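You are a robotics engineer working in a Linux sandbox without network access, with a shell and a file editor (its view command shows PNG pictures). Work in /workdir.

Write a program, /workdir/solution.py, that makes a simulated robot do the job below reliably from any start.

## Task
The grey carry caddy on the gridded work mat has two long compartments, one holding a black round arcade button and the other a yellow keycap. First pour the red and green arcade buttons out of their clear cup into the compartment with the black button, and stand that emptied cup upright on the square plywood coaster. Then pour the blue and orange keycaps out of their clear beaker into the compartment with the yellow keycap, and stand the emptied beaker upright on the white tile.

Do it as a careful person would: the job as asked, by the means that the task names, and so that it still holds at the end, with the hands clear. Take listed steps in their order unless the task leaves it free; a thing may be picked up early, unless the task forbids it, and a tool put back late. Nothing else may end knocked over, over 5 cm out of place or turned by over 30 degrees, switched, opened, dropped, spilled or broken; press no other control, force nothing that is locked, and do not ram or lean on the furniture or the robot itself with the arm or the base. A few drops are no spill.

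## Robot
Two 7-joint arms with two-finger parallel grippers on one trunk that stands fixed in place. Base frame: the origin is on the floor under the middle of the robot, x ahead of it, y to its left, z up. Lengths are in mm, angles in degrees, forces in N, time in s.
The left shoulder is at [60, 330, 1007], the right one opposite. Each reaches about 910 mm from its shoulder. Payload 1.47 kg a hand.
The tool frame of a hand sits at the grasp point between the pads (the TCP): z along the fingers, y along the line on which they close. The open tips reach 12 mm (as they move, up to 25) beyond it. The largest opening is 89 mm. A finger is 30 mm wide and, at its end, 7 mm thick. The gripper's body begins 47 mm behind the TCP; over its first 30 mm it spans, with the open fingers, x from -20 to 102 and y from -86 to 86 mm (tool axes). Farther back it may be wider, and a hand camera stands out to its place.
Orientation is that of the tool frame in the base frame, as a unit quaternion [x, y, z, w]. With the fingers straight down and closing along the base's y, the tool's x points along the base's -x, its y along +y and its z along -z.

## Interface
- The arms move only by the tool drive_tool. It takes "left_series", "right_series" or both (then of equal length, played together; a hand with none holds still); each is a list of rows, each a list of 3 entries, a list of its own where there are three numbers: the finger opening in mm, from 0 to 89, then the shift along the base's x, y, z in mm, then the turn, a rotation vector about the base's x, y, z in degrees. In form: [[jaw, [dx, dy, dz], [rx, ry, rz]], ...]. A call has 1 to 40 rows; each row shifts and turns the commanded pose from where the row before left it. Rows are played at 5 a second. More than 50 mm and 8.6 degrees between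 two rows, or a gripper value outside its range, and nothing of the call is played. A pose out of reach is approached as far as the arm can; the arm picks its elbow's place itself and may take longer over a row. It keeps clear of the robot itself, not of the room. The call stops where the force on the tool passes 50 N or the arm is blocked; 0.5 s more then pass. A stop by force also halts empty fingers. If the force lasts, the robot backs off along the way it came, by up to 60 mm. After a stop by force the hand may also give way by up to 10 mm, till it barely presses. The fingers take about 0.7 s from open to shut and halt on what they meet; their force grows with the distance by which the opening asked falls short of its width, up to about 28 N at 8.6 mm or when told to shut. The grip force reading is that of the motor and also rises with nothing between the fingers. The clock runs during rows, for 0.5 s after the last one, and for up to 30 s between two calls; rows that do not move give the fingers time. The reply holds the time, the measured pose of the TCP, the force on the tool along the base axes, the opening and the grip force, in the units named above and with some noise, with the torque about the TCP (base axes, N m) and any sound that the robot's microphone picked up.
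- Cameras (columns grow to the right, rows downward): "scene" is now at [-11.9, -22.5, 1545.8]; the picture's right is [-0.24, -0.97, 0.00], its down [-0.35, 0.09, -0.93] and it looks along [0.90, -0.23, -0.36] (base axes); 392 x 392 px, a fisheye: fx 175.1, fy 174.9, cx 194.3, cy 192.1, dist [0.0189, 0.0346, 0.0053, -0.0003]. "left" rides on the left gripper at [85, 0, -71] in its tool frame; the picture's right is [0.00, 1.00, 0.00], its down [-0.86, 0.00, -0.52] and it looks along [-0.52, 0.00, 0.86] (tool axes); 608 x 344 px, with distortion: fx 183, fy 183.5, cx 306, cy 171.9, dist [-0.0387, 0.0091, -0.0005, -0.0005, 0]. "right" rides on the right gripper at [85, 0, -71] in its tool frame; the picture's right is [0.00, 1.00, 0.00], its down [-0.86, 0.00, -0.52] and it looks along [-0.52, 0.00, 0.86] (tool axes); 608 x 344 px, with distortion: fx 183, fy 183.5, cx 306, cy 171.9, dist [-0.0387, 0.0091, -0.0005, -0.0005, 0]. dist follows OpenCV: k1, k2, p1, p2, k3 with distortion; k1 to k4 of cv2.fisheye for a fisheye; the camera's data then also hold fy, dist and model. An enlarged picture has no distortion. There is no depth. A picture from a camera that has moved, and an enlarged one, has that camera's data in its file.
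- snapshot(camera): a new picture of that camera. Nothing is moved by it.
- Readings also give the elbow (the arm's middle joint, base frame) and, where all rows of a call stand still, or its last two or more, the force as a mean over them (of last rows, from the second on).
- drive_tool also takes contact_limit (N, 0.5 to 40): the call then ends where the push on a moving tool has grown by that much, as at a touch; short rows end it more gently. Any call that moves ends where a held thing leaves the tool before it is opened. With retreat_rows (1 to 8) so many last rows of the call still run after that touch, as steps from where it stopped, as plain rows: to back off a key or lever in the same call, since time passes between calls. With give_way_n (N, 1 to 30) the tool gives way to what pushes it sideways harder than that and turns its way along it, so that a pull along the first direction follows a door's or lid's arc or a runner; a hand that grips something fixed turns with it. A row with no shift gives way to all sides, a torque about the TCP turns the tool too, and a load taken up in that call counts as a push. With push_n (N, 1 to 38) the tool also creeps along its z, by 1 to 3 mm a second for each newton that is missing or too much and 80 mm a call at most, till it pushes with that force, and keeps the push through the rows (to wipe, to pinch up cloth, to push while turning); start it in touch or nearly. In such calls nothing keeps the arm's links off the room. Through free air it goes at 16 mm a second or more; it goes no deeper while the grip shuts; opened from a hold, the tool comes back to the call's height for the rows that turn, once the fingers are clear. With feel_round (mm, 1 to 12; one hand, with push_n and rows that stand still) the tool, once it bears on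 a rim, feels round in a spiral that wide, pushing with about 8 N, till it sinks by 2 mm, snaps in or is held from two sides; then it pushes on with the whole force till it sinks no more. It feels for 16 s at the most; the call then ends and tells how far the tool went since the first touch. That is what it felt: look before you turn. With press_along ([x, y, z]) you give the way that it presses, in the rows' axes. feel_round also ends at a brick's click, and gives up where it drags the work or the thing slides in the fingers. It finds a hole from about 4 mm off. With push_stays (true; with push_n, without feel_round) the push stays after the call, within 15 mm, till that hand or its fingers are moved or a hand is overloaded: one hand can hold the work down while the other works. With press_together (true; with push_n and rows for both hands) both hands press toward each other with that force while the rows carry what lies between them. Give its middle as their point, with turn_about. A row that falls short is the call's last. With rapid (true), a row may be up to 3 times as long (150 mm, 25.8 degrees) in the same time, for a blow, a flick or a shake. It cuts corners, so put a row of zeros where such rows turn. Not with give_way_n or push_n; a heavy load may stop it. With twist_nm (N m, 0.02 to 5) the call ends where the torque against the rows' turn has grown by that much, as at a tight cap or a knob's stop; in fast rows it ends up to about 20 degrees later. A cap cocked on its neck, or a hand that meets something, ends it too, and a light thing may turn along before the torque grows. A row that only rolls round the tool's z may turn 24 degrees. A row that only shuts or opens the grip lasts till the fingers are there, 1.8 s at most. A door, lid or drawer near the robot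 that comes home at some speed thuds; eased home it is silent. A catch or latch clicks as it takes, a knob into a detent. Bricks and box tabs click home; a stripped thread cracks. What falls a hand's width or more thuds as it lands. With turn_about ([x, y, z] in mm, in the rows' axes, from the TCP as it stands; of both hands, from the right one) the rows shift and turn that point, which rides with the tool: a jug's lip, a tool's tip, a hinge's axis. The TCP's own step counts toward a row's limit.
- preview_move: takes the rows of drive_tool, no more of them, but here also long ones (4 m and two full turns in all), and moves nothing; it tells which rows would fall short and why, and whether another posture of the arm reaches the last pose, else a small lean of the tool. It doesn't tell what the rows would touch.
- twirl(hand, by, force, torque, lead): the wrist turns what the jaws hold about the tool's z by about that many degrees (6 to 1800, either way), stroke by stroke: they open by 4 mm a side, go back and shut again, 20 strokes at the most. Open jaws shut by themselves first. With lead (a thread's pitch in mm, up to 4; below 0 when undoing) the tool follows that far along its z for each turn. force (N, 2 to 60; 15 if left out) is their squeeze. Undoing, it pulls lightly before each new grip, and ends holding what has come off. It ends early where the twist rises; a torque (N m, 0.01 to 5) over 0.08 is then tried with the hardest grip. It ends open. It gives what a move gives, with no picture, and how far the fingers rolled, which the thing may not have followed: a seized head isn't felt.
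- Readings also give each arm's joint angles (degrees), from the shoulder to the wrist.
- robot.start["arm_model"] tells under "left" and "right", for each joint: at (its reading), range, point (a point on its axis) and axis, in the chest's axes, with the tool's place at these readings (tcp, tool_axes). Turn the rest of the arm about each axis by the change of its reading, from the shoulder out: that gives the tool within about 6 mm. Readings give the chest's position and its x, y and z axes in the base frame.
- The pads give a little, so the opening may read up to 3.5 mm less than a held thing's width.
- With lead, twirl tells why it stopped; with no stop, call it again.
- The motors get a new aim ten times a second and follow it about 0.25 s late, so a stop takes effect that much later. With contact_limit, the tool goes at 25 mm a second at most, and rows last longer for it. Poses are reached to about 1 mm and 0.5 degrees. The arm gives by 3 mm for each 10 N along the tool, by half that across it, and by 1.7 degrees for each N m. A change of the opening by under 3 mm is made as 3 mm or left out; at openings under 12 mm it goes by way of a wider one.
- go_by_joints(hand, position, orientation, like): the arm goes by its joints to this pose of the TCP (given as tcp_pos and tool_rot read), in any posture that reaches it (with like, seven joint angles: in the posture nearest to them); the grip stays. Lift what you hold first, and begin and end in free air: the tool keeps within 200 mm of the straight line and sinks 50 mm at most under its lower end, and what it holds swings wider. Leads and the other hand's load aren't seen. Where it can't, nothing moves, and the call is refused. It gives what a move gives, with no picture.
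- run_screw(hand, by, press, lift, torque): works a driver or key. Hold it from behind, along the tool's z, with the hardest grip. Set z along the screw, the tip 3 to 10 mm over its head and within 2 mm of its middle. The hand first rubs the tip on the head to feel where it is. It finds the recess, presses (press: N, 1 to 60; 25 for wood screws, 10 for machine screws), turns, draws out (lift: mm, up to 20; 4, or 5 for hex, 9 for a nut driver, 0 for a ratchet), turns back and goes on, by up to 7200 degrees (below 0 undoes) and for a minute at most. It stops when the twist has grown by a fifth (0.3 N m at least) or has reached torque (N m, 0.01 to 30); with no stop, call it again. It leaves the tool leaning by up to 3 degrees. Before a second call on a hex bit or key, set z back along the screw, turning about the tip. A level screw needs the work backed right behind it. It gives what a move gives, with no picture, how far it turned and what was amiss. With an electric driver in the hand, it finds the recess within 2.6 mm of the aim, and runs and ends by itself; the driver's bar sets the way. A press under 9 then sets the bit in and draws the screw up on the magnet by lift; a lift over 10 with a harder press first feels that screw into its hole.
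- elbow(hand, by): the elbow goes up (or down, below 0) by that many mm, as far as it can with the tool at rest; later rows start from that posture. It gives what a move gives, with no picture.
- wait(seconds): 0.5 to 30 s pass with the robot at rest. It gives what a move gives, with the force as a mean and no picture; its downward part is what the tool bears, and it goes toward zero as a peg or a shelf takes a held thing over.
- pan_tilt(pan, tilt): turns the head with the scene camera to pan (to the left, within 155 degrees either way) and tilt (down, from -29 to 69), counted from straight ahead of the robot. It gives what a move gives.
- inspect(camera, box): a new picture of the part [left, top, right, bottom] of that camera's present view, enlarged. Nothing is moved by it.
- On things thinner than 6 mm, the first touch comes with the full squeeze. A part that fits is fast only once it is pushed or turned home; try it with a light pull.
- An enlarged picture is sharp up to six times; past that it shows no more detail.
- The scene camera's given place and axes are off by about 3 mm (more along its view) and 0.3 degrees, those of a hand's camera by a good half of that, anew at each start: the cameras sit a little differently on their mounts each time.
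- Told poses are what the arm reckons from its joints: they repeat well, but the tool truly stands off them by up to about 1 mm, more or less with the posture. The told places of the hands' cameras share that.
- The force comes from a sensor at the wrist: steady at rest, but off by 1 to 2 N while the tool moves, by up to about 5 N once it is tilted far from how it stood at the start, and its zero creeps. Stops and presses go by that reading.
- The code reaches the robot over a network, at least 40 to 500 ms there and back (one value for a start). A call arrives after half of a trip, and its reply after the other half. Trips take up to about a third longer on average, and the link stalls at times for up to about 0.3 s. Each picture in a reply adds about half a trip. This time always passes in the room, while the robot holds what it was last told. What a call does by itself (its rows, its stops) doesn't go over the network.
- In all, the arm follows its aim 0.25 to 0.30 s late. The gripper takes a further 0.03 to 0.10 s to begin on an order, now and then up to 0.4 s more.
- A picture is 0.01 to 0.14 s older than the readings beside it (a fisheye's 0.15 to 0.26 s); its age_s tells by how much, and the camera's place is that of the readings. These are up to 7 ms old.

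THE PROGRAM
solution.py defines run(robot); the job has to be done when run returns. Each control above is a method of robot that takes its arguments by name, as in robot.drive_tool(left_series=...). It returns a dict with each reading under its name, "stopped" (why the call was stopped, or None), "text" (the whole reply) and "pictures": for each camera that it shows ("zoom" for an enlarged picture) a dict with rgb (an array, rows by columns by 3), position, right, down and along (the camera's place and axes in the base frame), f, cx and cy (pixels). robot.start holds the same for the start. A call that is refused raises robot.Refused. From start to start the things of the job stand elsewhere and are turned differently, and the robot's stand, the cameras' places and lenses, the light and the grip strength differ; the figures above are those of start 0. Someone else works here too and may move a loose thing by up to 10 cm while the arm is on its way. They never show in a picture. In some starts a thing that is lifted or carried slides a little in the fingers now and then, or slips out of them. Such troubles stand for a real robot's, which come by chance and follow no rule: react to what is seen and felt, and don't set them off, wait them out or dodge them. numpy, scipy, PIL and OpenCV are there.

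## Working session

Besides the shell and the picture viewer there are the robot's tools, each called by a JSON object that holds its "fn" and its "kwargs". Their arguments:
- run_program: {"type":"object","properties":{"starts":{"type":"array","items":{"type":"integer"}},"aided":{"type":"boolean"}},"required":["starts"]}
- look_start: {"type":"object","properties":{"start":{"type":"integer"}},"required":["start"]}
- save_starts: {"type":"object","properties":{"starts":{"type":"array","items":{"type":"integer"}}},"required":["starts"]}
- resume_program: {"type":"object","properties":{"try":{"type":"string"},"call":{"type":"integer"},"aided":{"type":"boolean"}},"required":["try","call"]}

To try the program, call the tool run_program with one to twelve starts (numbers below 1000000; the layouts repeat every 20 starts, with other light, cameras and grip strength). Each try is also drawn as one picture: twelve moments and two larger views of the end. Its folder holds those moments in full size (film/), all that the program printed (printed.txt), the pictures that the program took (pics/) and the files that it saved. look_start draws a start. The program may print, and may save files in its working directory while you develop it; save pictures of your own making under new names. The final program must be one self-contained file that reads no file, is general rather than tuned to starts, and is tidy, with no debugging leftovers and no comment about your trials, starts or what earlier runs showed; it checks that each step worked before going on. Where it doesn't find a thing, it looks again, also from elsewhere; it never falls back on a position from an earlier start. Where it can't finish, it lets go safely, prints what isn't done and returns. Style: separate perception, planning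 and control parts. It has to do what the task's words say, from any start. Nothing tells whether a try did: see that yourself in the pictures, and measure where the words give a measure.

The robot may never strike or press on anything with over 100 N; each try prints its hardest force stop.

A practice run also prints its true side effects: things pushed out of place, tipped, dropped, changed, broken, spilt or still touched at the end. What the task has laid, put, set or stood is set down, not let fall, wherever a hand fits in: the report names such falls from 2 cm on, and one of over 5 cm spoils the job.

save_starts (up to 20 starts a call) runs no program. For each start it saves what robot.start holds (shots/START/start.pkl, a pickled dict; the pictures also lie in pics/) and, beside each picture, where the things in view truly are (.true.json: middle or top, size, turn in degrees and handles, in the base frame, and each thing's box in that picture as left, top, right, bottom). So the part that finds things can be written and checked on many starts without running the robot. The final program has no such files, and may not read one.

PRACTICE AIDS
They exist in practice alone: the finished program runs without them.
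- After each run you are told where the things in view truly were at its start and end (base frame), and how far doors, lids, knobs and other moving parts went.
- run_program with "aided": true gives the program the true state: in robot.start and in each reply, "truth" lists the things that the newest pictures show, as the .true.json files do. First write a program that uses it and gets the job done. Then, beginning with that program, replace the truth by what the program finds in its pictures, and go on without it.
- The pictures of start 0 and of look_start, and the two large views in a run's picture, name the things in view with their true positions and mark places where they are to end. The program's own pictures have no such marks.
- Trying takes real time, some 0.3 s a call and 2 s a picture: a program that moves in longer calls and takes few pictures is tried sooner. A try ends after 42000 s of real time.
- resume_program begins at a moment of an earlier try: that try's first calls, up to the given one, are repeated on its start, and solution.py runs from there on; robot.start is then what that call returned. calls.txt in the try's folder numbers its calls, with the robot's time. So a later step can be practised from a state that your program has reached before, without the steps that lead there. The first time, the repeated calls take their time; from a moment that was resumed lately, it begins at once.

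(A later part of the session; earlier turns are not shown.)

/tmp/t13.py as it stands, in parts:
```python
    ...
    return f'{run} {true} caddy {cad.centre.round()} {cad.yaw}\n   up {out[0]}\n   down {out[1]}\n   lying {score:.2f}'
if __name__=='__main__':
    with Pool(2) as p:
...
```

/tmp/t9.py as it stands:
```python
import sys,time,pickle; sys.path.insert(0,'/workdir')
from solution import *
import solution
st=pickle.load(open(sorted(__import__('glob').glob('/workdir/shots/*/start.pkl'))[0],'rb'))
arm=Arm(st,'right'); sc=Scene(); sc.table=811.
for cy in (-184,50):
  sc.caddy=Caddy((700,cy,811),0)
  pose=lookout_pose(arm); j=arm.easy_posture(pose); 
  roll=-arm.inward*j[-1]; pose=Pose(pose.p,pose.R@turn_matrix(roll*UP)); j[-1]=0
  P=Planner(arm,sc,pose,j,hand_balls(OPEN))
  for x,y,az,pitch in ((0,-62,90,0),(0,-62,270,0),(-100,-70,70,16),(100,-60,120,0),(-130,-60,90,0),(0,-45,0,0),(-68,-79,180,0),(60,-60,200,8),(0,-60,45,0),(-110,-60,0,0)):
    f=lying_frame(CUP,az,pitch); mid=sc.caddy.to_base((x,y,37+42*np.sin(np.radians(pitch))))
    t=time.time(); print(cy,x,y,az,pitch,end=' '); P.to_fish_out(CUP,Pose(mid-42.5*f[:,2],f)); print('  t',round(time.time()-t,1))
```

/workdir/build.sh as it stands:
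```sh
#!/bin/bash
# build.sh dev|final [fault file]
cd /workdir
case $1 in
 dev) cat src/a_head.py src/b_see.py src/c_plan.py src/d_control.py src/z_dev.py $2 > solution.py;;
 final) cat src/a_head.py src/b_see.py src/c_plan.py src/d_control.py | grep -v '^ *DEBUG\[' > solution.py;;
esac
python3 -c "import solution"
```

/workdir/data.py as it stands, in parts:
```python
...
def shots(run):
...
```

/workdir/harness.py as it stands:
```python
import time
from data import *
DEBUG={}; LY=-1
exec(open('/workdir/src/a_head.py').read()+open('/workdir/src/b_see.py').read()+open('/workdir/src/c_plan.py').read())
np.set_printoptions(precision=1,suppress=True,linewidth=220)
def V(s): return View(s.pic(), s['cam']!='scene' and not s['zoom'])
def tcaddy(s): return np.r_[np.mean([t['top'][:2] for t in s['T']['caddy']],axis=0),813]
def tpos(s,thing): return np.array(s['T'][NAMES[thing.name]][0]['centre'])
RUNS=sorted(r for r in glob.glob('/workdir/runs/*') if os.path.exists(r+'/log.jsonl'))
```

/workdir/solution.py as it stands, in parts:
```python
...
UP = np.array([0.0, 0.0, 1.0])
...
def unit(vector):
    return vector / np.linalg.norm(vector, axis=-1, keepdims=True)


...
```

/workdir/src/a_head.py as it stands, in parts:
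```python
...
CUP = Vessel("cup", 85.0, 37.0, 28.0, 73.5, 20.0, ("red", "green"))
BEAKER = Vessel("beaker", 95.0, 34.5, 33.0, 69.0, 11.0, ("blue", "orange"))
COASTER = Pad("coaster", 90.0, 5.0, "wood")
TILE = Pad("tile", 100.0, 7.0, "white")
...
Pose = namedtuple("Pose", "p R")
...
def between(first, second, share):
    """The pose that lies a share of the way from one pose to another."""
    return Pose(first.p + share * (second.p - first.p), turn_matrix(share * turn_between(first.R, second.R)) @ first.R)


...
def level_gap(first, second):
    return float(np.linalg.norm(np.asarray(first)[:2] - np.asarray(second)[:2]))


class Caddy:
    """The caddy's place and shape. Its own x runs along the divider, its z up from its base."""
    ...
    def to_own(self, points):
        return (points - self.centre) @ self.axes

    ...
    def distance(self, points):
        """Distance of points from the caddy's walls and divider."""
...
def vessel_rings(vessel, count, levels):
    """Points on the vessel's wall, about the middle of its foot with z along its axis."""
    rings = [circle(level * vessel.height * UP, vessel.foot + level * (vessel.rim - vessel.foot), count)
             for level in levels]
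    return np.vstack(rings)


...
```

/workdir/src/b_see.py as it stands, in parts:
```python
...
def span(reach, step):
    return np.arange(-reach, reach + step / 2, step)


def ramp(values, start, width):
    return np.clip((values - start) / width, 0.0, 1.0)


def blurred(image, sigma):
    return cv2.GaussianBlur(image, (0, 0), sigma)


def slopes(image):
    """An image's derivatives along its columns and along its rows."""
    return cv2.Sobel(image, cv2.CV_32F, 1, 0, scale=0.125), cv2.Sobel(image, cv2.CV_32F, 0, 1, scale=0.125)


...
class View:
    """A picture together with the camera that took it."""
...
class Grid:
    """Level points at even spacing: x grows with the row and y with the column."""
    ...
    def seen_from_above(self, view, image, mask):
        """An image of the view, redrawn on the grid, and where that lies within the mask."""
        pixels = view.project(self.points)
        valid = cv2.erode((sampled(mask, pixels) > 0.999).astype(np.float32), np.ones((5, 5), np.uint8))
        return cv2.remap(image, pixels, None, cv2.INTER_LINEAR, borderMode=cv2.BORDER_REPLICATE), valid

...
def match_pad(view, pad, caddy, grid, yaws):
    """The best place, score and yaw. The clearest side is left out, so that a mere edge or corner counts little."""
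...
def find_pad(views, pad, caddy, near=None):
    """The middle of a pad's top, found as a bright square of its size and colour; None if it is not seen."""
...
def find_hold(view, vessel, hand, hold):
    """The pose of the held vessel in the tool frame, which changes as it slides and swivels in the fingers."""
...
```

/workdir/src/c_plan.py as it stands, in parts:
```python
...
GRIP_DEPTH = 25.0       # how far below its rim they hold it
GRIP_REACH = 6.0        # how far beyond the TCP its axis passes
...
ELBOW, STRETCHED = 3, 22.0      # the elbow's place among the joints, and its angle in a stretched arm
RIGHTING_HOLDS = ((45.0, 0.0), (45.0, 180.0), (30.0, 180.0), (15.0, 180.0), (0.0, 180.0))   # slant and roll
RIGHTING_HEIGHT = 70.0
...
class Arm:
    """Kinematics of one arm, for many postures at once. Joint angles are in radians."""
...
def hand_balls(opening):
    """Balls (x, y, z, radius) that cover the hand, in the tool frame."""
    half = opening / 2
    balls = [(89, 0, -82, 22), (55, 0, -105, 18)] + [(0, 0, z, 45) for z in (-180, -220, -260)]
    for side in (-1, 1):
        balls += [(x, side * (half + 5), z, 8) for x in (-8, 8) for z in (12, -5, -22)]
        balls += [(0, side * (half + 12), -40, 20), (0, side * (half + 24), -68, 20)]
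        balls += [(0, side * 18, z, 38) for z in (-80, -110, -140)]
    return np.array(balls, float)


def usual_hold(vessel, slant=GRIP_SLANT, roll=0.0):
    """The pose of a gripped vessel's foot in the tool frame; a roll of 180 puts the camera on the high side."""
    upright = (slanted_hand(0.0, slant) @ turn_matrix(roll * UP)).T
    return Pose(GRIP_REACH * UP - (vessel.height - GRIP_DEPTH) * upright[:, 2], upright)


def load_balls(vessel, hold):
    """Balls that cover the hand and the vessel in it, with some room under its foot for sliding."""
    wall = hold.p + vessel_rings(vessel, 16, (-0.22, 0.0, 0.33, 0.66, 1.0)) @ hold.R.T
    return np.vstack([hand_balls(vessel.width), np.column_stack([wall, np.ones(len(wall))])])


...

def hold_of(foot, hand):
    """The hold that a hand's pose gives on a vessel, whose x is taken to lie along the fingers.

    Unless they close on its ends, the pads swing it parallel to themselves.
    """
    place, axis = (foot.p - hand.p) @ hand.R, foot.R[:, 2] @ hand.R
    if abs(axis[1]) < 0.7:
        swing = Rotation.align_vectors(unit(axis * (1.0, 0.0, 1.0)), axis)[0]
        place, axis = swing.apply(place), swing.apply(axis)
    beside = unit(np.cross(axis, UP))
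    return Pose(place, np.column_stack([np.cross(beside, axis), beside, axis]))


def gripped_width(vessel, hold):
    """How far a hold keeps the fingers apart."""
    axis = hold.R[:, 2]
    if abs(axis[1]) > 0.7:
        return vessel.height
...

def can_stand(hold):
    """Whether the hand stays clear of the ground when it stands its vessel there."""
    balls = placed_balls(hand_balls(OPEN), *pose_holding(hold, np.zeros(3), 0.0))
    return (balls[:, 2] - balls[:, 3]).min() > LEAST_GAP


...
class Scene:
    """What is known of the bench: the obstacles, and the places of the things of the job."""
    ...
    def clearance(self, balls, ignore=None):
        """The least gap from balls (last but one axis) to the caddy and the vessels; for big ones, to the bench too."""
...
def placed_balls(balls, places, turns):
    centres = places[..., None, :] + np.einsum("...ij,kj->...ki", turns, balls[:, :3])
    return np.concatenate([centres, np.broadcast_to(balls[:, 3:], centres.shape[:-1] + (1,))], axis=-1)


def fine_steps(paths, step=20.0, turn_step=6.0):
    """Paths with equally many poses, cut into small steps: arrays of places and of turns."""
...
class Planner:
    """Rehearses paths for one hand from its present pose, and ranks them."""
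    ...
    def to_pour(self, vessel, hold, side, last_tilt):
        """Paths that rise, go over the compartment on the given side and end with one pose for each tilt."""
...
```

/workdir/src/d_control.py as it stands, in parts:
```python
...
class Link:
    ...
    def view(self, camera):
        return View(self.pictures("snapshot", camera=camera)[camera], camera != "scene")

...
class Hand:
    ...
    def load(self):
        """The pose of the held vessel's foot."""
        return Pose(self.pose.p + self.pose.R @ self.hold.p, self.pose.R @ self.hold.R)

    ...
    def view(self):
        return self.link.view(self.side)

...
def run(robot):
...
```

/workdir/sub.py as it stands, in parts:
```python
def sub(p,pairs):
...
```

View /workdir/view/a.png

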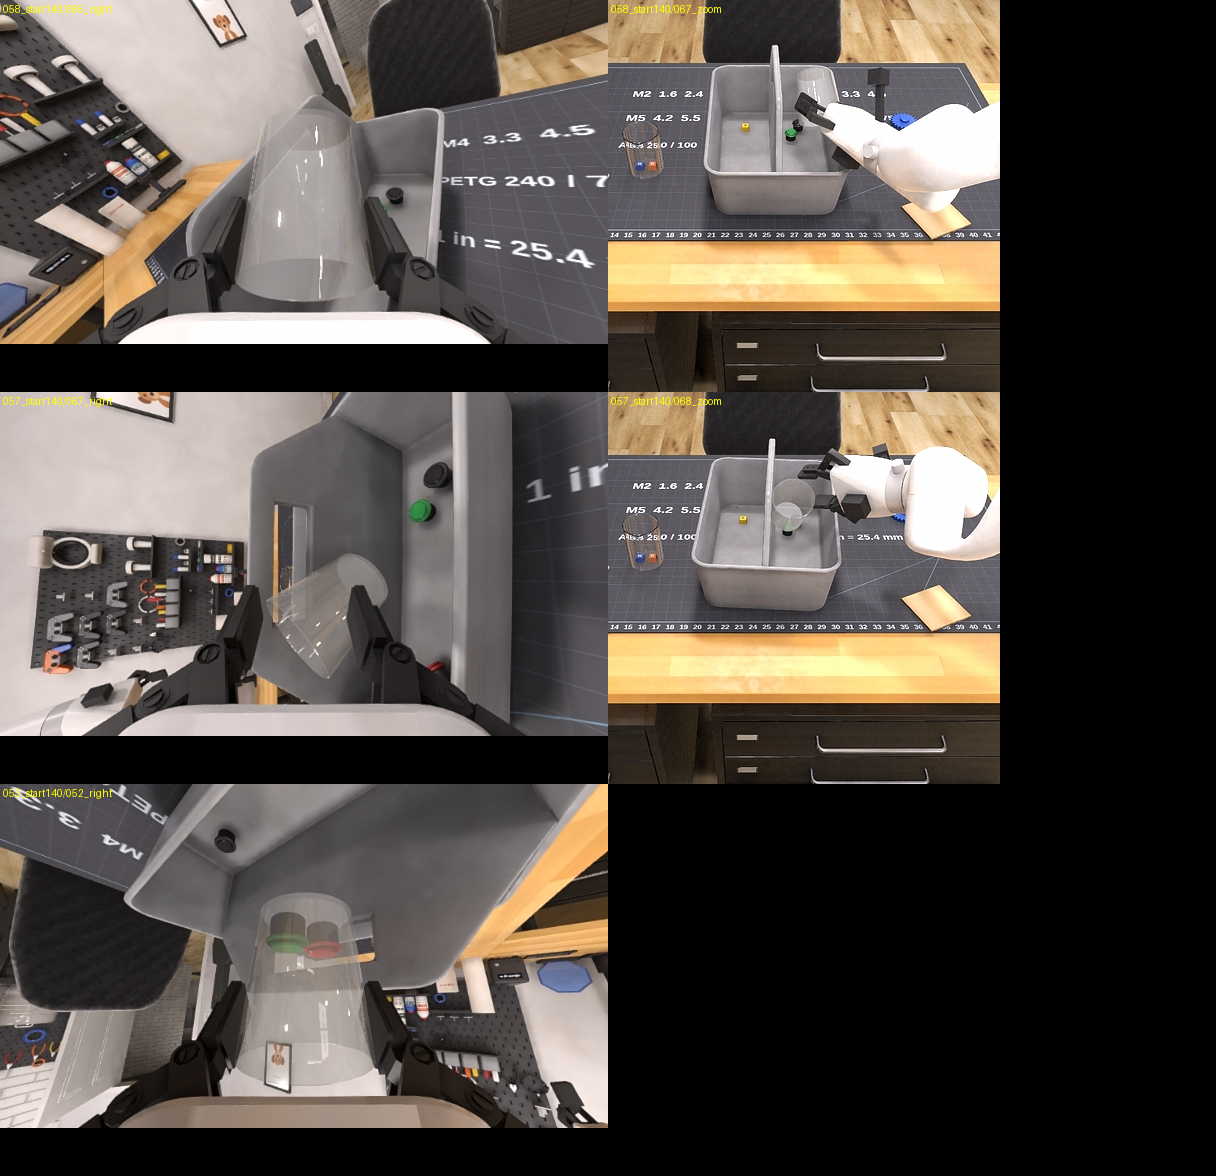

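```bash
cd /workdir; cat > /tmp/t19.py <<'E'
import sys; sys.path.insert(0,'/workdir'); sys.path.insert(0,'/tmp')
from t13 import *
cad=Caddy((811,-50.5,813),0)
A=Pose(np.array([736.2,-124.0,993.2]),Rotation.from_quat([0.722,0.034,0.594,-0.353]).as_matrix())
B=Pose(np.array([762.2,-119.9,1001.9]),Rotation.from_quat([0.801,-0.169,0.249,-0.517]).as_matrix())
f=sorted(glob.glob('/workdir/runs/058_start140/pics/*_right.png'))[-1][:-4]
hold=find_hold(View(load(f),True),CUP,A,usual_hold(CUP)); print('hold change',DEBUG['change'],DEBUG['score'])
box=np.array([(-32,0,-78,26),(-32,0,-100,26)],float)
for s in np.linspace(0,1,6):
    P=between(A,B,s)
    cup=P.p+(hold.p+vessel_rings(CUP,32,(0,.25,.5,.75,1))@hold.R.T)@P.R.T
    hb=placed_balls(hand_balls(74.),*P); bb=placed_balls(box,*P)
    print(round(s,1),'tilt',round(np.degrees(np.arccos((P.R@hold.R)[2,2]))),'cup gap',cad.distance(cup).min().round(1),'hand',(cad.distance(hb[:,:3])-hb[:,3]).min().round(1),'box',(cad.distance(bb[:,:3])-bb[:,3]).min().round(1))
E
python3 /tmp/t19.py
```

```text
hold change [ 4.  0. -2. -1.] 0.45
0.0 tilt 125 cup gap 31.1 hand 18.5 box 12.5
0.2 tilt 117 cup gap 31.1 hand 19.2 box 25.0
0.4 tilt 109 cup gap 30.8 hand 18.9 box 35.7
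0.6 tilt 101 cup gap 29.5 hand 18.6 box 46.0
0.8 tilt 93 cup gap 27.6 hand 18.9 box 55.8
1.0 tilt 85 cup gap 24.8 hand 19.9 box 65.0
```

```bash
cd /workdir; cat > /tmp/e3.py <<'E'
import sys; sys.path.insert(0,'/workdir')
from sub import sub
sub('c_plan.py',[
('''    balls = [(89, 0, -82, 22), (55, 0, -105, 18)] + [(0, 0, z, 45) for z in (-180, -220, -260)]
''','''    camera, box_on_back = [(89, 0, -82, 22), (55, 0, -105, 18)], [(-30, 0, -78, 26), (-30, 0, -100, 26)]
    balls = camera + box_on_back + [(0, 0, z, 45) for z in (-180, -220, -260)]
'''),
(('def hold_of(foot, hand):','def can_stand('),'''def hold_of(foot, hand):
    """The hold that a hand's pose gives on a vessel, whose x is taken to lie along the fingers."""
    axis = foot.R[:, 2] @ hand.R
    beside = unit(np.cross(axis, UP))
    return Pose((foot.p - hand.p) @ hand.R, np.column_stack([np.cross(beside, axis), beside, axis]))


def gripped_width(vessel, hold):
    """How far a hold keeps the fingers apart, which is farther where the vessel sits askew between the pads."""
    axis = hold.R[:, 2]
    if abs(axis[1]) > 0.7:
        return vessel.height
    too_deep = max(vessel.height + hold.p @ axis - GRIP_DEPTH - GRIP_REACH, 0.0)
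    return vessel.width - 2.0 * (vessel.rim - vessel.foot) * too_deep / vessel.height + 15.0 * abs(axis[1])


'''),
('(30.0, 180.0), (15.0, 180.0), (0.0, 180.0))','(30.0, 180.0), (20.0, 180.0), (10.0, 180.0))'),
])
E
python3 /tmp/e3.py; ./build.sh dev; python3 /tmp/t16.py | head -14 | sed 's/np.float64//g'
python3 - <<'E'
import glob,json,numpy as np,collections
c=collections.Counter()
for f in sorted(glob.glob('/workdir/runs/*/printed.txt')):
    for l in set(open(f).read().split('\n')):
        if l.startswith(('Trying','Giving')): c[l[:90]]+=1
for k,v in c.most_common(25): print(v,k)
for f in sorted(glob.glob('/workdir/runs/*/log.jsonl')):
    seen={}
    for l in open(f):
        try: d=json.loads(l)
        except: continue
        if d.get('fn') in('find_pad','find_filled','find_caddy') and d['result'] is not None:
            k=(d['fn'],tuple(d['what'])); p=np.array(d['result'][:2])
            if k in seen and np.linalg.norm(p-seen[k])>25: print(f.split('/')[-2],k,seen[k].round(),p.round())
            seen[k]=p
E
cp solution_final_v7.py.txt solution.py
```

```text
(811, -50) -22 -36 up 32 t 1.1 tcp [-20. -43.  73.] z [ 0.26  0.28 -0.93] gap 0.9 [(0.0), 56, 34] | w 79 99 axis [-0.  0.  1.] ((0.0), 74, 52) 69.3
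(811, -50) -105 -48 inv 56 t 1.1 tcp [-107.  -55.   73.] z [-0.26  0.28 -0.93] gap 6.5 [(29.5), -13, -35] | w 71 24 axis [ 0.48  0.84 -0.24] ((119.6), 62, 40) 23.8
(811, -50) -130 -62 up 0 t 0.9 
(811, -50) -130 -70 inv 0 t 0.9 
(811, -50) 60 -85 up 88 t 1.2 tcp [ 60. -85.  73.] z [ 0.34 -0.05 -0.94] gap 4.0 [(50.0), 4, -18] | w 79 99 axis [ 0. -0.  1.] ((16.7), 40, 18) 69.8
(811, -50) -40 -80 inv 176 t 1.0 tcp [-40. -80.  73.] z [ 0.17  0.07 -0.98] gap 9.5 [(0.0), 52, 30] | w 68 21 axis [ 0.84 -0.48 -0.24] ((0.0), 70, 48) 8.1
(811, -50) -45 -275 inv 480 t 0.9 tcp [ -45. -275.   73.] z [ 0.17  0.07 -0.98] gap 82.5 [(0.1), 40, 18] | w 68 26 axis [ 0.84 -0.48 -0.24] ((0.0), 41, 19) 8.1
(700, -190) -22 -36 up 32 t 1.0 tcp [-20. -43.  73.] z [ 0.1   0.22 -0.97] gap 0.4 [(0.0), 76, 54] | w 76 99 axis [ 0. -0.  1.] ((0.0), 55, 33) 79.3
(700, -190) -105 -48 inv 56 t 0.9 tcp [-105.  -48.   73.] z [-0.26  0.28 -0.93] gap 4.9 [(0.0), 72, 50] | w 71 24 axis [ 0.21  0.95 -0.24] ((0.0), 63, 41) 20.7
(700, -190) -130 -62 up 0 t 1.2 
(700, -190) -130 -70 inv 0 t 1.1 
(700, -190) 60 -85 up 88 t 1.1 tcp [ 60. -85.  73.] z [ 0.17  0.07 -0.98] gap 5.8 [(0.0), 45, 23] | w 76 105 axis [0. 0. 1.] ((0.1), 42, 20) 79.8
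(700, -190) -40 -80 inv 176 t 1.0 tcp [-40. -80.  73.] z [ 0.    0.07 -1.  ] gap 12.4 [(0.0), 72, 50] | w 65 21 axis [ 0.21  0.95 -0.24] ((0.0), 63, 41) 22.1
(700, -190) -45 -275 inv 480 t 1.4 tcp [ -45. -275.   73.] z [ 0.    0.07 -1.  ] gap 92.9 [(0.0), 66, 44] | w 65 28 axis [ 0.21  0.95 -0.24] ((0.0), 67, 45) 22.1
23 Trying again, because the cup is no longer between the fingers.
16 Trying again, because of a forced drop.
10 Trying again, because the beaker has slid too far in the fingers.
8 Trying again, because there is no free way for the left hand.
7 Trying again, because the cup is not where it was.
7 Giving up, because the cup is not seen on the bench.
6 Trying again, because of a forced topple.
5 Trying again, because the beaker is no longer between the fingers.
5 Giving up, because the cup is not where it was.
5 Giving up, because there is no free way for the left hand.
4 Trying again, because there is no free way for the right hand.
3 Trying again, because the fingers did not close on the beaker.
3 Giving up, because there is no free way for the right hand.
2 Trying again, because the cup has slid too far in the fingers.
2 Giving up, because the fingers did not close on the beaker.
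2 Giving up, because the beaker is not seen on the bench.
1 Giving up, because the tile was not found.
1 Giving up, because the cup is not seen standing upright anywhere.
1 Giving up, because the beaker is not seen standing upright anywhere.
1 Giving up, because the cup did not touch down where it should.
1 Trying again, because the cup did not touch down where it should.
1 Trying again, because the left hand was stopped (stopped in row 27 (left hand): the force 
1 Trying again, because the beaker is not where it was.
1 Giving up, because the cup is no longer between the fingers.
1 Trying again, because go_by_joints was refused: it found no way there; nothing moved.
```

```bash
cd /workdir; cat > /tmp/t20.py <<'E'
import sys; sys.path.insert(0,'/workdir'); sys.path.insert(0,'/tmp')
from t13 import *
import harness as H
def evidence(w):
    def pad_evidence(grid, view, pad):
        rgb, valid = grid.seen_from_above(view, view.rgb, view.free)
        along_y, along_x = slopes(blurred(np.log(rgb + 12.0) @ np.float32(w), 0.8))
        rise = np.stack([along_x, along_y])
        warmth = (rgb[..., 0] - rgb[..., 2]) / (rgb[..., 0] + 20.0)
        warm = ramp(warmth, 0.1, 0.1)
        colour = ramp(rgb[..., 0], 90.0, 40.0) * (warm if pad.colour == "wood" else 1.0 - warm)
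        return valid * rise / (np.linalg.norm(rise, axis=0) + 0.08), valid * colour
    return pad_evidence
WS=[(1,0,0),(0,0,1),(0,.5,.5),(.3,0,1.)]
def raw(view,pad,cad):
    z=cad.centre[2]+pad.thickness
    c,_,yaw=match_pad(view,pad,cad,Grid(z,4.0),np.arange(0.,90.,5.)); c,s,_=match_pad(view,pad,cad,Grid(z,1.5,c,pad.side),yaw+span(4.,1.)); return c,s
if __name__=='__main__':
  cad=Caddy((700,-190,814),0)
  for n in ('282_right','285_right','288_zoom','289_left','293_zoom','300_zoom'):
    v=View(load(f'/workdir/runs/055_start142/pics/{n}'),'zoom' not in n); out=[]
    for w in WS:
        H.pad_evidence=evidence(w); c,s=raw(v,COASTER,cad); out.append(f'{c[:2].round()} {s:.2f}')
    print(n,' | '.join(out))
E
python3 /tmp/t20.py; cat margins.py | head -40; cat data.py | head -50
```

```text
282_right [ 998. -791.] 0.12 | [ 590. -752.] 0.09 | [ 992. -754.] 0.09 | [ 590. -752.] 0.10
285_right [ 474. -679.] 0.22 | [ 474. -680.] 0.27 | [ 474. -679.] 0.27 | [ 474. -679.] 0.29
288_zoom [445. 372.] 0.11 | [475. 500.] 0.20 | [475. 498.] 0.19 | [475. 500.] 0.21
289_left [396. 234.] 0.21 | [398. 174.] 0.26 | [398. 174.] 0.24 | [398. 174.] 0.28
293_zoom [470. 485.] 0.13 | [523. 500.] 0.13 | [476. 498.] 0.18 | [523. 501.] 0.14
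300_zoom [ 476. -682.] 0.36 | [ 476. -682.] 0.51 | [ 476. -682.] 0.47 | [ 476. -682.] 0.53
import sys,json,numpy as np
for r in sys.argv[1:]:
    L=[json.loads(l) for l in open(r+'/log.jsonl')]; S=[d for d in L if d['call']=='see']
    def f(fn): return [d for d in S if d['fn']==fn or fn=='find_vessel' and d['fn'] in ('find_filled','find_standing')]
    r2=lambda v: round(float(v),2)
    o=[r[5:].ljust(12),'T',f('find_table')[0]['result'],'cad',r2(min(d['debug']['score'] for d in f('find_caddy'))),
       'side',[d['debug']['score'] for d in f('find_black_side')],
       'pad',[max(d['debug']['score']) if d['result'] else -max(d['debug']['score']) for d in f('find_pad')],
       'ves',[d['debug']['score'][1] if d['result'] else -d['debug']['score'][1] for d in f('find_vessel')],
       'ev',min(d['debug']['score'][0] for d in f('find_vessel')),
       'hold',min(d['debug']['score'] for d in f('find_hold')),int(max(np.abs(d['debug']['change']).max() for d in f('find_hold'))),
       'left',max(max(d['debug']['share']) for d in f('holds_pieces')),
       'pcs',[r2(d['result']) for d in f('piece_evidence') if d['what'][1] not in('black','yellow')]]
    print(*[str(x).replace(', ',' ').replace('0.','.') for x in o])
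import json,glob,os,numpy as np
from PIL import Image
from scipy.spatial.transform import Rotation as Rot
NAMES = {'cup':'empty measuring cup','beaker':'lab beaker','coaster':'plywood coaster','tile':'transfer tile'}
class Shot(dict):
    def pic(s):
        d=json.load(open(s['path']+'.json')); d['rgb']=np.array(Image.open(s['path']+'.png').convert('RGB'))
        for k in ('position','right','down','along'): d[k]=np.array(d[k])
        return d
def shots(run):
    files=sorted(f[:-4] for f in glob.glob(run+'/pics/*.png') if not os.path.basename(f).startswith('000') and os.path.exists(f[:-4]+'.json'))
    out=[]; state={}; T={}
    for l in open(run+'/log.jsonl'):
        d=json.loads(l); state.update({k:v for k,v in d.items() if k.startswith(('left_','right_','time'))})
        fresh={}
        for t in d.get('truth') or []: fresh.setdefault(t['name'],[]).append(t)
        for k,v in fresh.items():
            if k!='caddy' or len(v)==2: T[k]=v
        for c in d.get('cams',[]):
            if len(out)>=len(files): break
            st=[s.split(':')[0] for s in d['stack']]
            out.append(Shot(path=files[len(out)],n=d['n'],cam=d['args']['camera'],zoom=c=='zoom',stack=st,lines=d['stack'],state=dict(state),T=dict(T),fresh=fresh,run=run))
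    return out
def tool(s,h=None):
    h=h or s['cam']; return np.array(s['state'][h+'_tcp_pos']),Rot.from_quat(s['state'][h+'_tool_rot']).as_matrix()
```

```bash
cd /workdir; cat > /tmp/t21.py <<'E'
import sys; sys.path.insert(0,'/workdir'); sys.path.insert(0,'/tmp')
from t20 import *
WS=[(1,0,0),(.4,0,.9)]
def study(run):
    L=[json.loads(l) for l in open(run+'/log.jsonl')]
    try:
        r=[d['result'] for d in L if d.get('fn')=='find_caddy'][0]; cad=Caddy(r[:3],r[3])
        pads={p:np.array([d['result'] for d in L if d.get('fn')=='find_pad' and d['what']==[p.name] and d['result']][-1]) for p in (COASTER,TILE)}
        S=shots(run)
    except Exception as e: return None
    sv=[s for s in S if 'survey' in s['stack'] and 'look_into' not in s['stack']][:5]
    near=[s for s in S if s['stack'] and ('hover_over' in s['stack'] or 'stand' in s['stack'])]
    out=[]
    for w in WS:
        H.pad_evidence=evidence(w); o=[]
        for pad,t in pads.items():
            res=[raw(V(s),pad,cad) for s in sv]
            good=max([s for c,s in res if level_gap(c,t)<12],default=0); bad=max([s for c,s in res if level_gap(c,t)>=12],default=0)
            nr=[]
            for s in near:
                v=V(s)
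                if level_gap(v.eye,t)<220:
                    c=find_pad([v],pad,cad,t); nr.append((DEBUG['score'][0],99 if c is None else level_gap(c,t)))
            o.append((good,bad,min([a for a,b in nr],default=np.nan),max([b for a,b in nr],default=np.nan)))
        out.append(o)
    return run.split('/')[-1],np.array(out)
if __name__=='__main__':
    runs=[r for r in RUNS if 25<=int(os.path.basename(r)[:3])<=39 and os.path.exists(r+'/pics/004_left.png') or False]
    runs=[r for r in RUNS if 18<=int(os.path.basename(r)[:3])<=39]
    seen={}
    for r in runs: seen[r.split('start')[-1]]=r
    runs=list(seen.values())[-28:]
    np.set_printoptions(precision=2)
    with Pool(2) as p:
        for r in p.imap(study,runs):
            if r: print(r[0],'coaster',r[1][0,0],r[1][1,0],'tile',r[1][0,1],r[1][1,1],flush=True)
E
time timeout 570 python3 /tmp/t21.py
```

```text
031_start0 coaster [0.69 0.2  0.45 2.92] [0.69 0.24 0.46 3.54] tile [0.77 0.14 0.53 1.8 ] [0.78 0.17 0.54 1.58]
031_start11 coaster [0.72 0.21 0.41 2.12] [0.73 0.2  0.42 1.  ] tile [0.71 0.16 0.49 1.12] [0.74 0.16 0.48 1.12]
033_start14 coaster [0.69 0.2   nan  nan] [0.74 0.27  nan  nan] tile [0.73 0.    nan  nan] [0.76 0.    nan  nan]
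033_start3 coaster [0.75 0.61  nan  nan] [0.75 0.74  nan  nan] tile [0.73 0.12  nan  nan] [0.75 0.12  nan  nan]
033_start6 coaster [0.74 0.22  nan  nan] [0.77 0.2   nan  nan] tile [0.71 0.    nan  nan] [0.73 0.    nan  nan]
033_start9 coaster [0.66 0.22  nan  nan] [0.68 0.21  nan  nan] tile [0.68 0.    nan  nan] [0.75 0.    nan  nan]
022_start10 coaster [ 0.  0. nan nan] [ 0.  0. nan nan] tile [ 0.  0. nan nan] [ 0.  0. nan nan]
031_start13 coaster [0.76 0.16 0.36 3.35] [0.77 0.22 0.35 3.35] tile [0.64 0.19 0.52 1.58] [0.66 0.21 0.53 1.12]
031_start5 coaster [0.76 0.25 0.54 2.5 ] [0.78 0.19 0.53 2.5 ] tile [0.79 0.   0.46 2.24] [0.81 0.   0.47 2.24]
022_start7 coaster [ 0.  0. nan nan] [ 0.  0. nan nan] tile [ 0.  0. nan nan] [ 0.  0. nan nan]
023_start15 coaster [ 0.  0. nan nan] [ 0.  0. nan nan] tile [ 0.  0. nan nan] [ 0.  0. nan nan]
023_start16 coaster [ 0.  0. nan nan] [ 0.  0. nan nan] tile [ 0.  0. nan nan] [ 0.  0. nan nan]
029_start102 coaster [0.4  0.23 0.35 2.5 ] [0.   0.27 0.35 2.5 ] tile [0.7  0.   0.55 1.58] [0.74 0.   0.61 1.12]
026_start22 coaster [0.34 0.21 0.31 4.  ] [0.38 0.27 0.33 5.5 ] tile [0.69 0.   0.59 2.5 ] [0.74 0.   0.62 3.81]
026_start82 coaster [0.41 0.21 0.36 0.  ] [0.   0.3  0.37 0.  ] tile [0.72 0.   0.6  1.41] [0.75 0.   0.65 2.  ]
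029_start26 coaster [0.72 0.4  0.43 2.5 ] [0.75 0.41 0.44 2.5 ] tile [0.74 0.67 0.45 2.5 ] [0.76 0.15 0.47 2.5 ]
029_start52 coaster [0.72 0.19 0.37 3.  ] [0.76 0.28 0.38 3.  ] tile [0.69 0.13 0.43 1.58] [ 0.71  0.15  0.41 14.58]
029_start53 coaster [0.75 0.15 0.34 1.5 ] [0.75 0.22 0.35 0.  ] tile [0.62 0.21 0.61 1.8 ] [0.65 0.21 0.64 1.58]
029_start59 coaster [0.71 0.2  0.32 6.5 ] [0.75 0.22 0.31 4.  ] tile [0.78 0.57 0.59 3.61] [0.79 0.59 0.62 3.61]
029_start62 coaster [0.38 0.21 0.34 2.12] [0.38 0.28 0.36 2.92] tile [0.71 0.   0.52 3.81] [0.75 0.   0.56 3.81]
029_start74 coaster [0.72 0.21 0.43 2.12] [0.74 0.28 0.42 2.12] tile [0.78 0.   0.64 2.92] [0.81 0.   0.63 3.61]
031_start18 coaster [0.67 0.   0.52 1.5 ] [0.76 0.   0.56 1.5 ] tile [0.71 0.15 0.54 3.16] [0.75 0.14 0.56 3.16]
031_start21 coaster [0.74 0.68 0.45 1.5 ] [0.75 0.74 0.46 2.12] tile [0.76 0.66 0.56 3.16] [0.75 0.68 0.57 3.04]
031_start95 coaster [0.71 0.13 0.38 1.  ] [0.73 0.17 0.39 1.  ] tile [0.72 0.   0.56 3.61] [0.75 0.   0.58 3.61]
037_start106 coaster [0.76 0.23 0.51 1.8 ] [0.79 0.25 0.53 2.12] tile [0.76 0.   0.54 3.61] [0.77 0.   0.54 3.61]
037_start110 coaster [0.67 0.26 0.42 1.58] [0.73 0.27 0.43 1.8 ] tile [0.71 0.   0.55 3.16] [0.74 0.   0.57 3.61]
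037_start94 coaster [0.71 0.2   nan  nan] [0.73 0.26  nan  nan] tile [0.69 0.67  nan  nan] [0.72 0.68  nan  nan]
real	3m20.620s
user	6m12.732s
sys	0m6.031s
```

```bash
cd /workdir; ./build.sh dev src/fault_s.py
```

```text
(no output)
```

{"fn": "resume_program", "kwargs": {"try": "053_start140", "call": 52}}

```text
start 140: the program ran to its end; ended at 332 s after 90 calls; force stops 0; side effects: none; picture: runs/059_start140/film.png
truly, at the start (base frame, mm): empty measuring cup middle [766.0, -330.0, 856.0], turned -90.0 degrees; caddy top [811.0, -109.0, 817.0], turned 0.0 degrees; arcade button middle [766.0, -317.0, 827.0], turned -90.0 degrees; arcade button middle [766.0, -343.0, 827.0], turned -90.0 degrees; plywood coaster middle [645.0, -347.0, 815.0], turned -156.0 degrees; lab beaker middle [779.0, 210.0, 860.0], turned 0.0 degrees; caddy top [811.0, 8.0, 817.0], turned 0.0 degrees; transfer tile middle [727.0, 345.0, 816.0], turned 161.0 degrees
truly, at the end (base frame, mm): empty measuring cup middle [644.0, -348.0, 861.0], turned 28.0 degrees; caddy top [801.0, -97.0, 817.0], turned -4.0 degrees; plywood coaster middle [645.0, -347.0, 815.0], turned -156.0 degrees; lab beaker middle [779.0, 210.0, 860.0], turned 0.0 degrees; caddy top [809.0, 20.0, 817.0], turned -4.0 degrees; transfer tile middle [727.0, 345.0, 816.0], turned 161.0 degrees
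truly, parts that move: wide cabinet first drawer slides from 0 (shut) to 317 (open) mm: 0 at the start, 0 to 0 on the way, 0 at the end
STRAY [-11. -49.  46.] az 0 slope 90 240 paths
  best [-11. -49.  73.] [ 0.28  0.26 -0.93] [-0.9  -0.26 -0.34]
Not done: pouring the beaker into the compartment with the yellow piece.
Not done: standing the beaker on the tile.
```

{"fn": "resume_program", "kwargs": {"try": "053_start142", "call": 79}}

```text
start 142: the program ran to its end; ended at 530 s after 174 calls; force stops 0; side effects: none; picture: runs/060_start142/film.png
truly, at the start (base frame, mm): empty measuring cup middle [655.0, -469.0, 856.0], turned -90.0 degrees; caddy top [700.0, -248.0, 817.0], turned 0.0 degrees; arcade button middle [655.0, -456.0, 827.0], turned -90.0 degrees; arcade button middle [655.0, -482.0, 827.0], turned -90.0 degrees; plywood coaster middle [520.0, -633.0, 815.0], turned -49.0 degrees; lab beaker middle [668.0, 71.0, 860.0], turned 0.0 degrees; caddy top [700.0, -131.0, 817.0], turned 0.0 degrees; transfer tile middle [529.0, 51.0, 816.0], turned -98.0 degrees
truly, at the end (base frame, mm): empty measuring cup middle [520.0, -634.0, 861.0], turned 159.0 degrees; caddy top [700.0, -248.0, 817.0], turned 0.0 degrees; arcade button middle [617.0, -249.0, 827.0], turned 167.0 degrees; plywood coaster middle [520.0, -633.0, 815.0], turned -49.0 degrees; lab beaker middle [668.0, 71.0, 860.0], turned 0.0 degrees; caddy top [700.0, -131.0, 817.0], turned 0.0 degrees; transfer tile middle [529.0, 51.0, 816.0], turned -98.0 degrees; carry caddy middle [700.0, -189.0, 918.0], turned 0.0 degrees
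truly, parts that move: end cabinet first drawer slides from 0 (shut) to 383 (open) mm: 0 at the start, 0 to 0 on the way, 0 at the end; wide cabinet first drawer slides from 0 (shut) to 317 (open) mm: 0 at the start, 0 to 0 on the way, 0 at the end
STRAY [-97. -51.  46.] az 0 slope -90 116 paths
  best [-97. -51.  73.] [-0.06  0.16 -0.98] [-0.94 -0.34  0.  ]
Not done: pouring the beaker into the compartment with the yellow piece.
Not done: standing the beaker on the tile.
```

```bash
cd /workdir; cat rehearse.py | head -60; ./build.sh dev src/fault_s.py; python3 /tmp/t9.py 2>&1 | paste - - - | cut -c1-190
```

```text
import sys,pickle; sys.path.insert(0,'/workdir')
from harness import *
seen=set()
for r in sorted(glob.glob('/workdir/runs/*/log.jsonl'),reverse=True):
    st=int(r.split('start')[1].split('/')[0])
    if st%20 in seen: continue
    L=[json.loads(l) for l in open(r)]
    if any('recover' in ' '.join(d['stack']) for d in L) or len(L)<110: continue
    seen.add(st%20)
    start=pickle.load(open(f'/workdir/shots/{st%20}/start.pkl','rb'))
    sc=Scene(); state={}; out=[]; done=set()
    for d in L:
        state.update({k:v for k,v in d.items() if k.startswith(('left_','right_'))})
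        if d['call']=='see' and d['result'] is not None:
            if d['fn']=='find_table': sc.table=d['result']
            if d['fn']=='find_caddy': sc.caddy=Caddy(d['result'][:3],d['result'][3])
            if d['fn']=='find_pad': sc.pads[d['what'][0]]=np.array(d['result'])
        if d['call']=='preview_move' and 'args' in d:
            stack=' '.join(d['stack']); side='left' if 'left_series' in d['args'] else 'right'
            if 'bring_over' not in stack or side in done: continue
            done.add(side)
            ves,pad=(CUP,'coaster') if side=='right' else (BEAKER,'tile')
            pose=Pose(np.array(state[side+'_tcp_pos']),Rotation.from_quat(state[side+'_tool_rot']).as_matrix())
            arm=Arm(start,side); hold=usual_hold(ves); balls=load_balls(ves,hold)
            slid=load_balls(ves,Pose(hold.p-(35-0.22*ves.height)*hold.R[:,2],hold.R))
            def gap(first,path,b):
                P,T=fine_steps([[first]+path],5.0); return sc.clearance(placed_balls(b,P,T)).min()
            pl=Planner(arm,sc,pose,state[side+'_joint angles'],balls)
            path=pl.to_pour(ves,hold,-1 if side=='right' else 1,125)[0]
            J=pl.joints[None]; P,T=fine_steps([[pose]+path[:3]])
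            for k in range(P.shape[1]): J=arm.toward(J,P[:,k],T[:,k])[0]
            back=Planner(arm,sc,path[2],np.degrees(J[0]),balls).to_set_down(hold,sc.pads[pad])[0]
            lips=[(q.p+q.R@(hold.p+ves.height*hold.R[:,2]))[2]-sc.table for q in path[2:]]
            out.append(f"{ves.name[0]} in {gap(pose,path[:3],slid):4.0f} tip {gap(path[2],path[3:],slid):4.0f} out {gap(path[2],back[:-1],balls):3.0f}/{gap(path[2],back[:-1],slid):4.0f} mouth {np.array(lips).round().astype(int)}")
    print(f'{st:4d}',' | '.join(out))
-184 0 -62 90 0 STRAY [  0. -62.  37.] az 90 slope 6 352 paths	  best [  0. -65.  47.] [ 0.    0.14 -0.99] [-1.  0.  0.]	  t 0.9
-184 0 -62 270 0 STRAY [  0. -62.  37.] az -90 slope 6 352 paths	  best [  0. -65.  47.] [ 0.    0.14 -0.99] [-1.  0. -0.]	  t 0.8
-184 -100 -70 70 16 STRAY [-100.  -70.   49.] az 70 slope 22 24 paths	  best [-97. -66.  58.] [-0.14  0.17 -0.98] [-0.96  0.2   0.17]	  t 0.9
-184 100 -60 120 0 STRAY [100. -60.  37.] az 120 slope 6 8 paths	  best [ 98. -67.  55.] [ 0.14  0.17 -0.98] [-0.96 -0.2  -0.17]	  t 1.3
-184 -130 -60 90 0 STRAY [-130.  -60.   37.] az 90 slope 6 0 paths	  t 1.2	-184 0 -45 0 0 STRAY [  0. -45.  37.] az 0 slope 6 32 paths
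  best [ -5. -65.  46.] [ 0.1   0.14 -0.98] [-0.99  0.   -0.11]	  t 0.2	-184 -68 -79 180 0 STRAY [-68. -79.  37.] az 180 slope 6 32 paths
  best [-63. -65.  46.] [-0.1   0.14 -0.98] [-0.99  0.    0.11]	  t 0.2	-184 60 -60 200 8 STRAY [ 60. -60.  43.] az -160 slope 14 16 paths
  best [ 69. -68.  52.] [-0.27  0.05 -0.96] [-0.91 -0.33  0.24]	  t 0.2	-184 0 -60 45 0 STRAY [  0. -60.  37.] az 45 slope 6 176 paths
  best [ -1. -65.  47.] [ 0.03  0.14 -0.99] [-0.98  0.21  0.  ]	  t 1.0	-184 -110 -60 0 0 STRAY [-110.  -60.   37.] az 0 slope 6 0 paths
  t 0.1	50 0 -62 90 0 STRAY [  0. -62.  37.] az 90 slope 6 352 paths	  best [ -2. -65.  47.] [ 0.17  0.14 -0.98] [-0.98  0.   -0.17]
  t 0.9	50 0 -62 270 0 STRAY [  0. -62.  37.] az -90 slope 6 352 paths	  best [ -2. -65.  47.] [ 0.17  0.14 -0.98] [-0.98  0.   -0.17]
  t 1.0	50 -100 -70 70 16 STRAY [-100.  -70.   49.] az 70 slope 22 24 paths	  best [-97. -66.  58.] [-0.14  0.17 -0.98] [-0.96  0.2   0.17]
  t 1.0	50 100 -60 120 0 STRAY [100. -60.  37.] az 120 slope 6 8 paths	  best [ 98. -67.  55.] [ 0.14  0.17 -0.98] [-0.96 -0.2  -0.17]
  t 1.3	50 -130 -60 90 0 STRAY [-130.  -60.   37.] az 90 slope 6 0 paths	  t 0.9
50 0 -45 0 0 STRAY [  0. -45.  37.] az 0 slope 6 32 paths	  best [ -5. -70.  46.] [ 0.1   0.14 -0.98] [-0.99  0.   -0.11]	  t 0.2
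50 -68 -79 180 0 STRAY [-68. -79.  37.] az 180 slope 6 32 paths	  best [-63. -65.  46.] [-0.1   0.14 -0.98] [-0.99  0.    0.11]	  t 0.1
50 60 -60 200 8 STRAY [ 60. -60.  43.] az -160 slope 14 16 paths	  best [ 69. -68.  52.] [-0.27  0.05 -0.96] [-0.91 -0.33  0.24]	  t 0.2
50 0 -60 45 0 STRAY [  0. -60.  37.] az 45 slope 6 176 paths	  best [ -5. -69.  47.] [ 0.21  0.07 -0.98] [-0.93  0.34 -0.17]	  t 1.2
50 -110 -60 0 0 STRAY [-110.  -60.   37.] az 0 slope 6 0 paths	  t 0.2	
```

```bash
cd /workdir; cat > /tmp/t22.py <<'E'
import sys,pickle; sys.path.insert(0,'/workdir')
from harness import *
import harness as H
new=H.hand_balls
def old(o): b=new(o); return b[b[:,0]!=-30]
box=np.array([(-30,0,-78,26),(-30,0,-100,26)],float)
seen=set()
for r in sorted(glob.glob('/workdir/runs/*/log.jsonl'),reverse=True):
    st=int(r.split('start')[1].split('/')[0])
    if st%20 in seen: continue
    L=[json.loads(l) for l in open(r)]
    if any('recover' in ' '.join(d['stack']) or 'retrieve' in ' '.join(d['stack']) for d in L) or len(L)<110 or not any('bring_over' in ' '.join(d['stack']) for d in L): continue
    seen.add(st%20)
    start=pickle.load(open(f'/workdir/shots/{st%20}/start.pkl','rb'))
    sc=Scene(); state={}; out=[]; done=set()
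    for d in L:
        state.update({k:v for k,v in d.items() if k.startswith(('left_','right_'))})
        if d['call']=='see' and d['result'] is not None:
            if d['fn']=='find_table': sc.table=d['result']
            if d['fn']=='find_caddy': sc.caddy=Caddy(d['result'][:3],d['result'][3])
        if d['call']=='preview_move' and 'args' in d:
            stack=' '.join(d['stack']); side='left' if 'left_series' in d['args'] else 'right'
            if 'bring_over' not in stack or side in done: continue
            done.add(side)
            ves=CUP if side=='right' else BEAKER
            pose=Pose(np.array(state[side+'_tcp_pos']),Rotation.from_quat(state[side+'_tool_rot']).as_matrix())
            arm=Arm(start,side); hold=usual_hold(ves); o=ves.name[0]
            for hb in (old,new):
                H.hand_balls=hb
                pl=Planner(arm,sc,pose,state[side+'_joint angles'],load_balls(ves,hold))
                paths=pl.to_pour(ves,hold,-1 if side=='right' else 1,125); path=paths[0]
                P,T=fine_steps([[pose]+path],5.0); g=sc.clearance(placed_balls(box,P,T)).min()
                lip=path[-2]; lip=lip.p+lip.R@(hold.p+ves.height*hold.R[:,2])
                o+=f' [{len(paths):2d} box {g:3.0f} mouth {sc.caddy.to_own(lip).round().astype(int)}]'
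            out.append(o)
    print(f'{st:4d}',' | '.join(out),flush=True)
E
python3 /tmp/t22.py
```

```text
   4 c [36 box  17 mouth [-47 -75 183]] [36 box  20 mouth [-13 -70 173]] | b [27 box  21 mouth [-47  70 180]] [27 box  21 mouth [-47  70 180]]
 110 c [36 box  15 mouth [-47 -75 173]] [36 box  20 mouth [-47 -75 173]] | b [27 box  35 mouth [-12  70 160]] [27 box  35 mouth [-12  70 160]]
 106 c [36 box  17 mouth [-47 -75 183]] [36 box  17 mouth [-47 -75 183]] | b [27 box  15 mouth [-12  75 180]] [27 box  20 mouth [-12  75 180]]
  95 c [36 box  15 mouth [-47 -75 173]] [36 box  20 mouth [-47 -75 173]] | b [27 box  15 mouth [-12  75 180]] [27 box  20 mouth [-12  75 180]]
   8 c [36 box  17 mouth [-47 -75 183]] [36 box  17 mouth [-82 -75 183]] | b [27 box  21 mouth [-47  70 180]] [27 box  21 mouth [-47  70 180]]
   5 c [36 box  17 mouth [-47 -75 183]] [36 box  17 mouth [-47 -75 183]] | b [27 box  15 mouth [-12  75 180]] [27 box  20 mouth [-12  75 180]]
  18 c [36 box  20 mouth [-13 -70 173]] [36 box  20 mouth [-13 -70 173]] | b [27 box  21 mouth [-47  70 180]] [27 box  21 mouth [-47  70 180]]
  13 c [36 box  15 mouth [-47 -75 173]] [36 box  20 mouth [-47 -75 173]] | b [27 box  21 mouth [-12  70 180]] [27 box  21 mouth [-12  70 180]]
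  11 c [35 box  15 mouth [-82 -75 173]] [35 box  20 mouth [-48 -70 173]] | b [27 box  18 mouth [-47  70 170]] [27 box  18 mouth [-47  70 170]]
   0 c [36 box  17 mouth [-82 -75 183]] [36 box  17 mouth [-82 -75 183]] | b [26 box  18 mouth [-47  70 170]] [26 box  18 mouth [-47  70 170]]
  74 c [36 box  15 mouth [-47 -75 173]] [36 box  20 mouth [-47 -75 173]] | b [27 box  18 mouth [-47  70 170]] [27 box  18 mouth [-47  70 170]]
  62 c [36 box  15 mouth [-47 -75 173]] [36 box  20 mouth [-47 -75 173]] | b [27 box  18 mouth [-47  70 170]] [27 box  18 mouth [-47  70 170]]
  59 c [36 box  15 mouth [-47 -75 173]] [36 box  20 mouth [-47 -75 173]] | b [27 box  18 mouth [-12  70 170]] [27 box  18 mouth [-12  70 170]]
  52 c [36 box  15 mouth [-47 -75 173]] [36 box  20 mouth [-47 -75 173]] | b [27 box  15 mouth [-47  75 180]] [27 box  20 mouth [-47  75 180]]
   9 c [36 box  17 mouth [-82 -75 183]] [36 box  17 mouth [-82 -75 183]] | b [27 box  21 mouth [-47  70 180]] [27 box  21 mouth [-47  70 180]]
   3 c [36 box  17 mouth [-47 -75 183]] [36 box  17 mouth [-82 -75 183]] | b [27 box  21 mouth [-47  70 180]] [27 box  21 mouth [-47  70 180]]
  37 c [36 box  15 mouth [-47 -75 173]] [36 box  20 mouth [-47 -75 173]] | b [27 box  18 mouth [-47  70 170]] [27 box  18 mouth [-47  70 170]]
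  36 c [36 box  15 mouth [-47 -75 173]] [36 box  20 mouth [-47 -75 173]] | b [27 box  18 mouth [-12  70 170]] [27 box  18 mouth [-12  70 170]]
  27 c [36 box  15 mouth [-47 -75 173]] [36 box  20 mouth [-47 -75 173]] | b [27 box  18 mouth [-47  70 170]] [27 box  18 mouth [-47  70 170]]
  21 c [36 box  15 mouth [-47 -75 173]] [36 box  20 mouth [-47 -75 173]] | b [27 box  15 mouth [-12  75 180]] [27 box  20 mouth [-12  75 180]]
```

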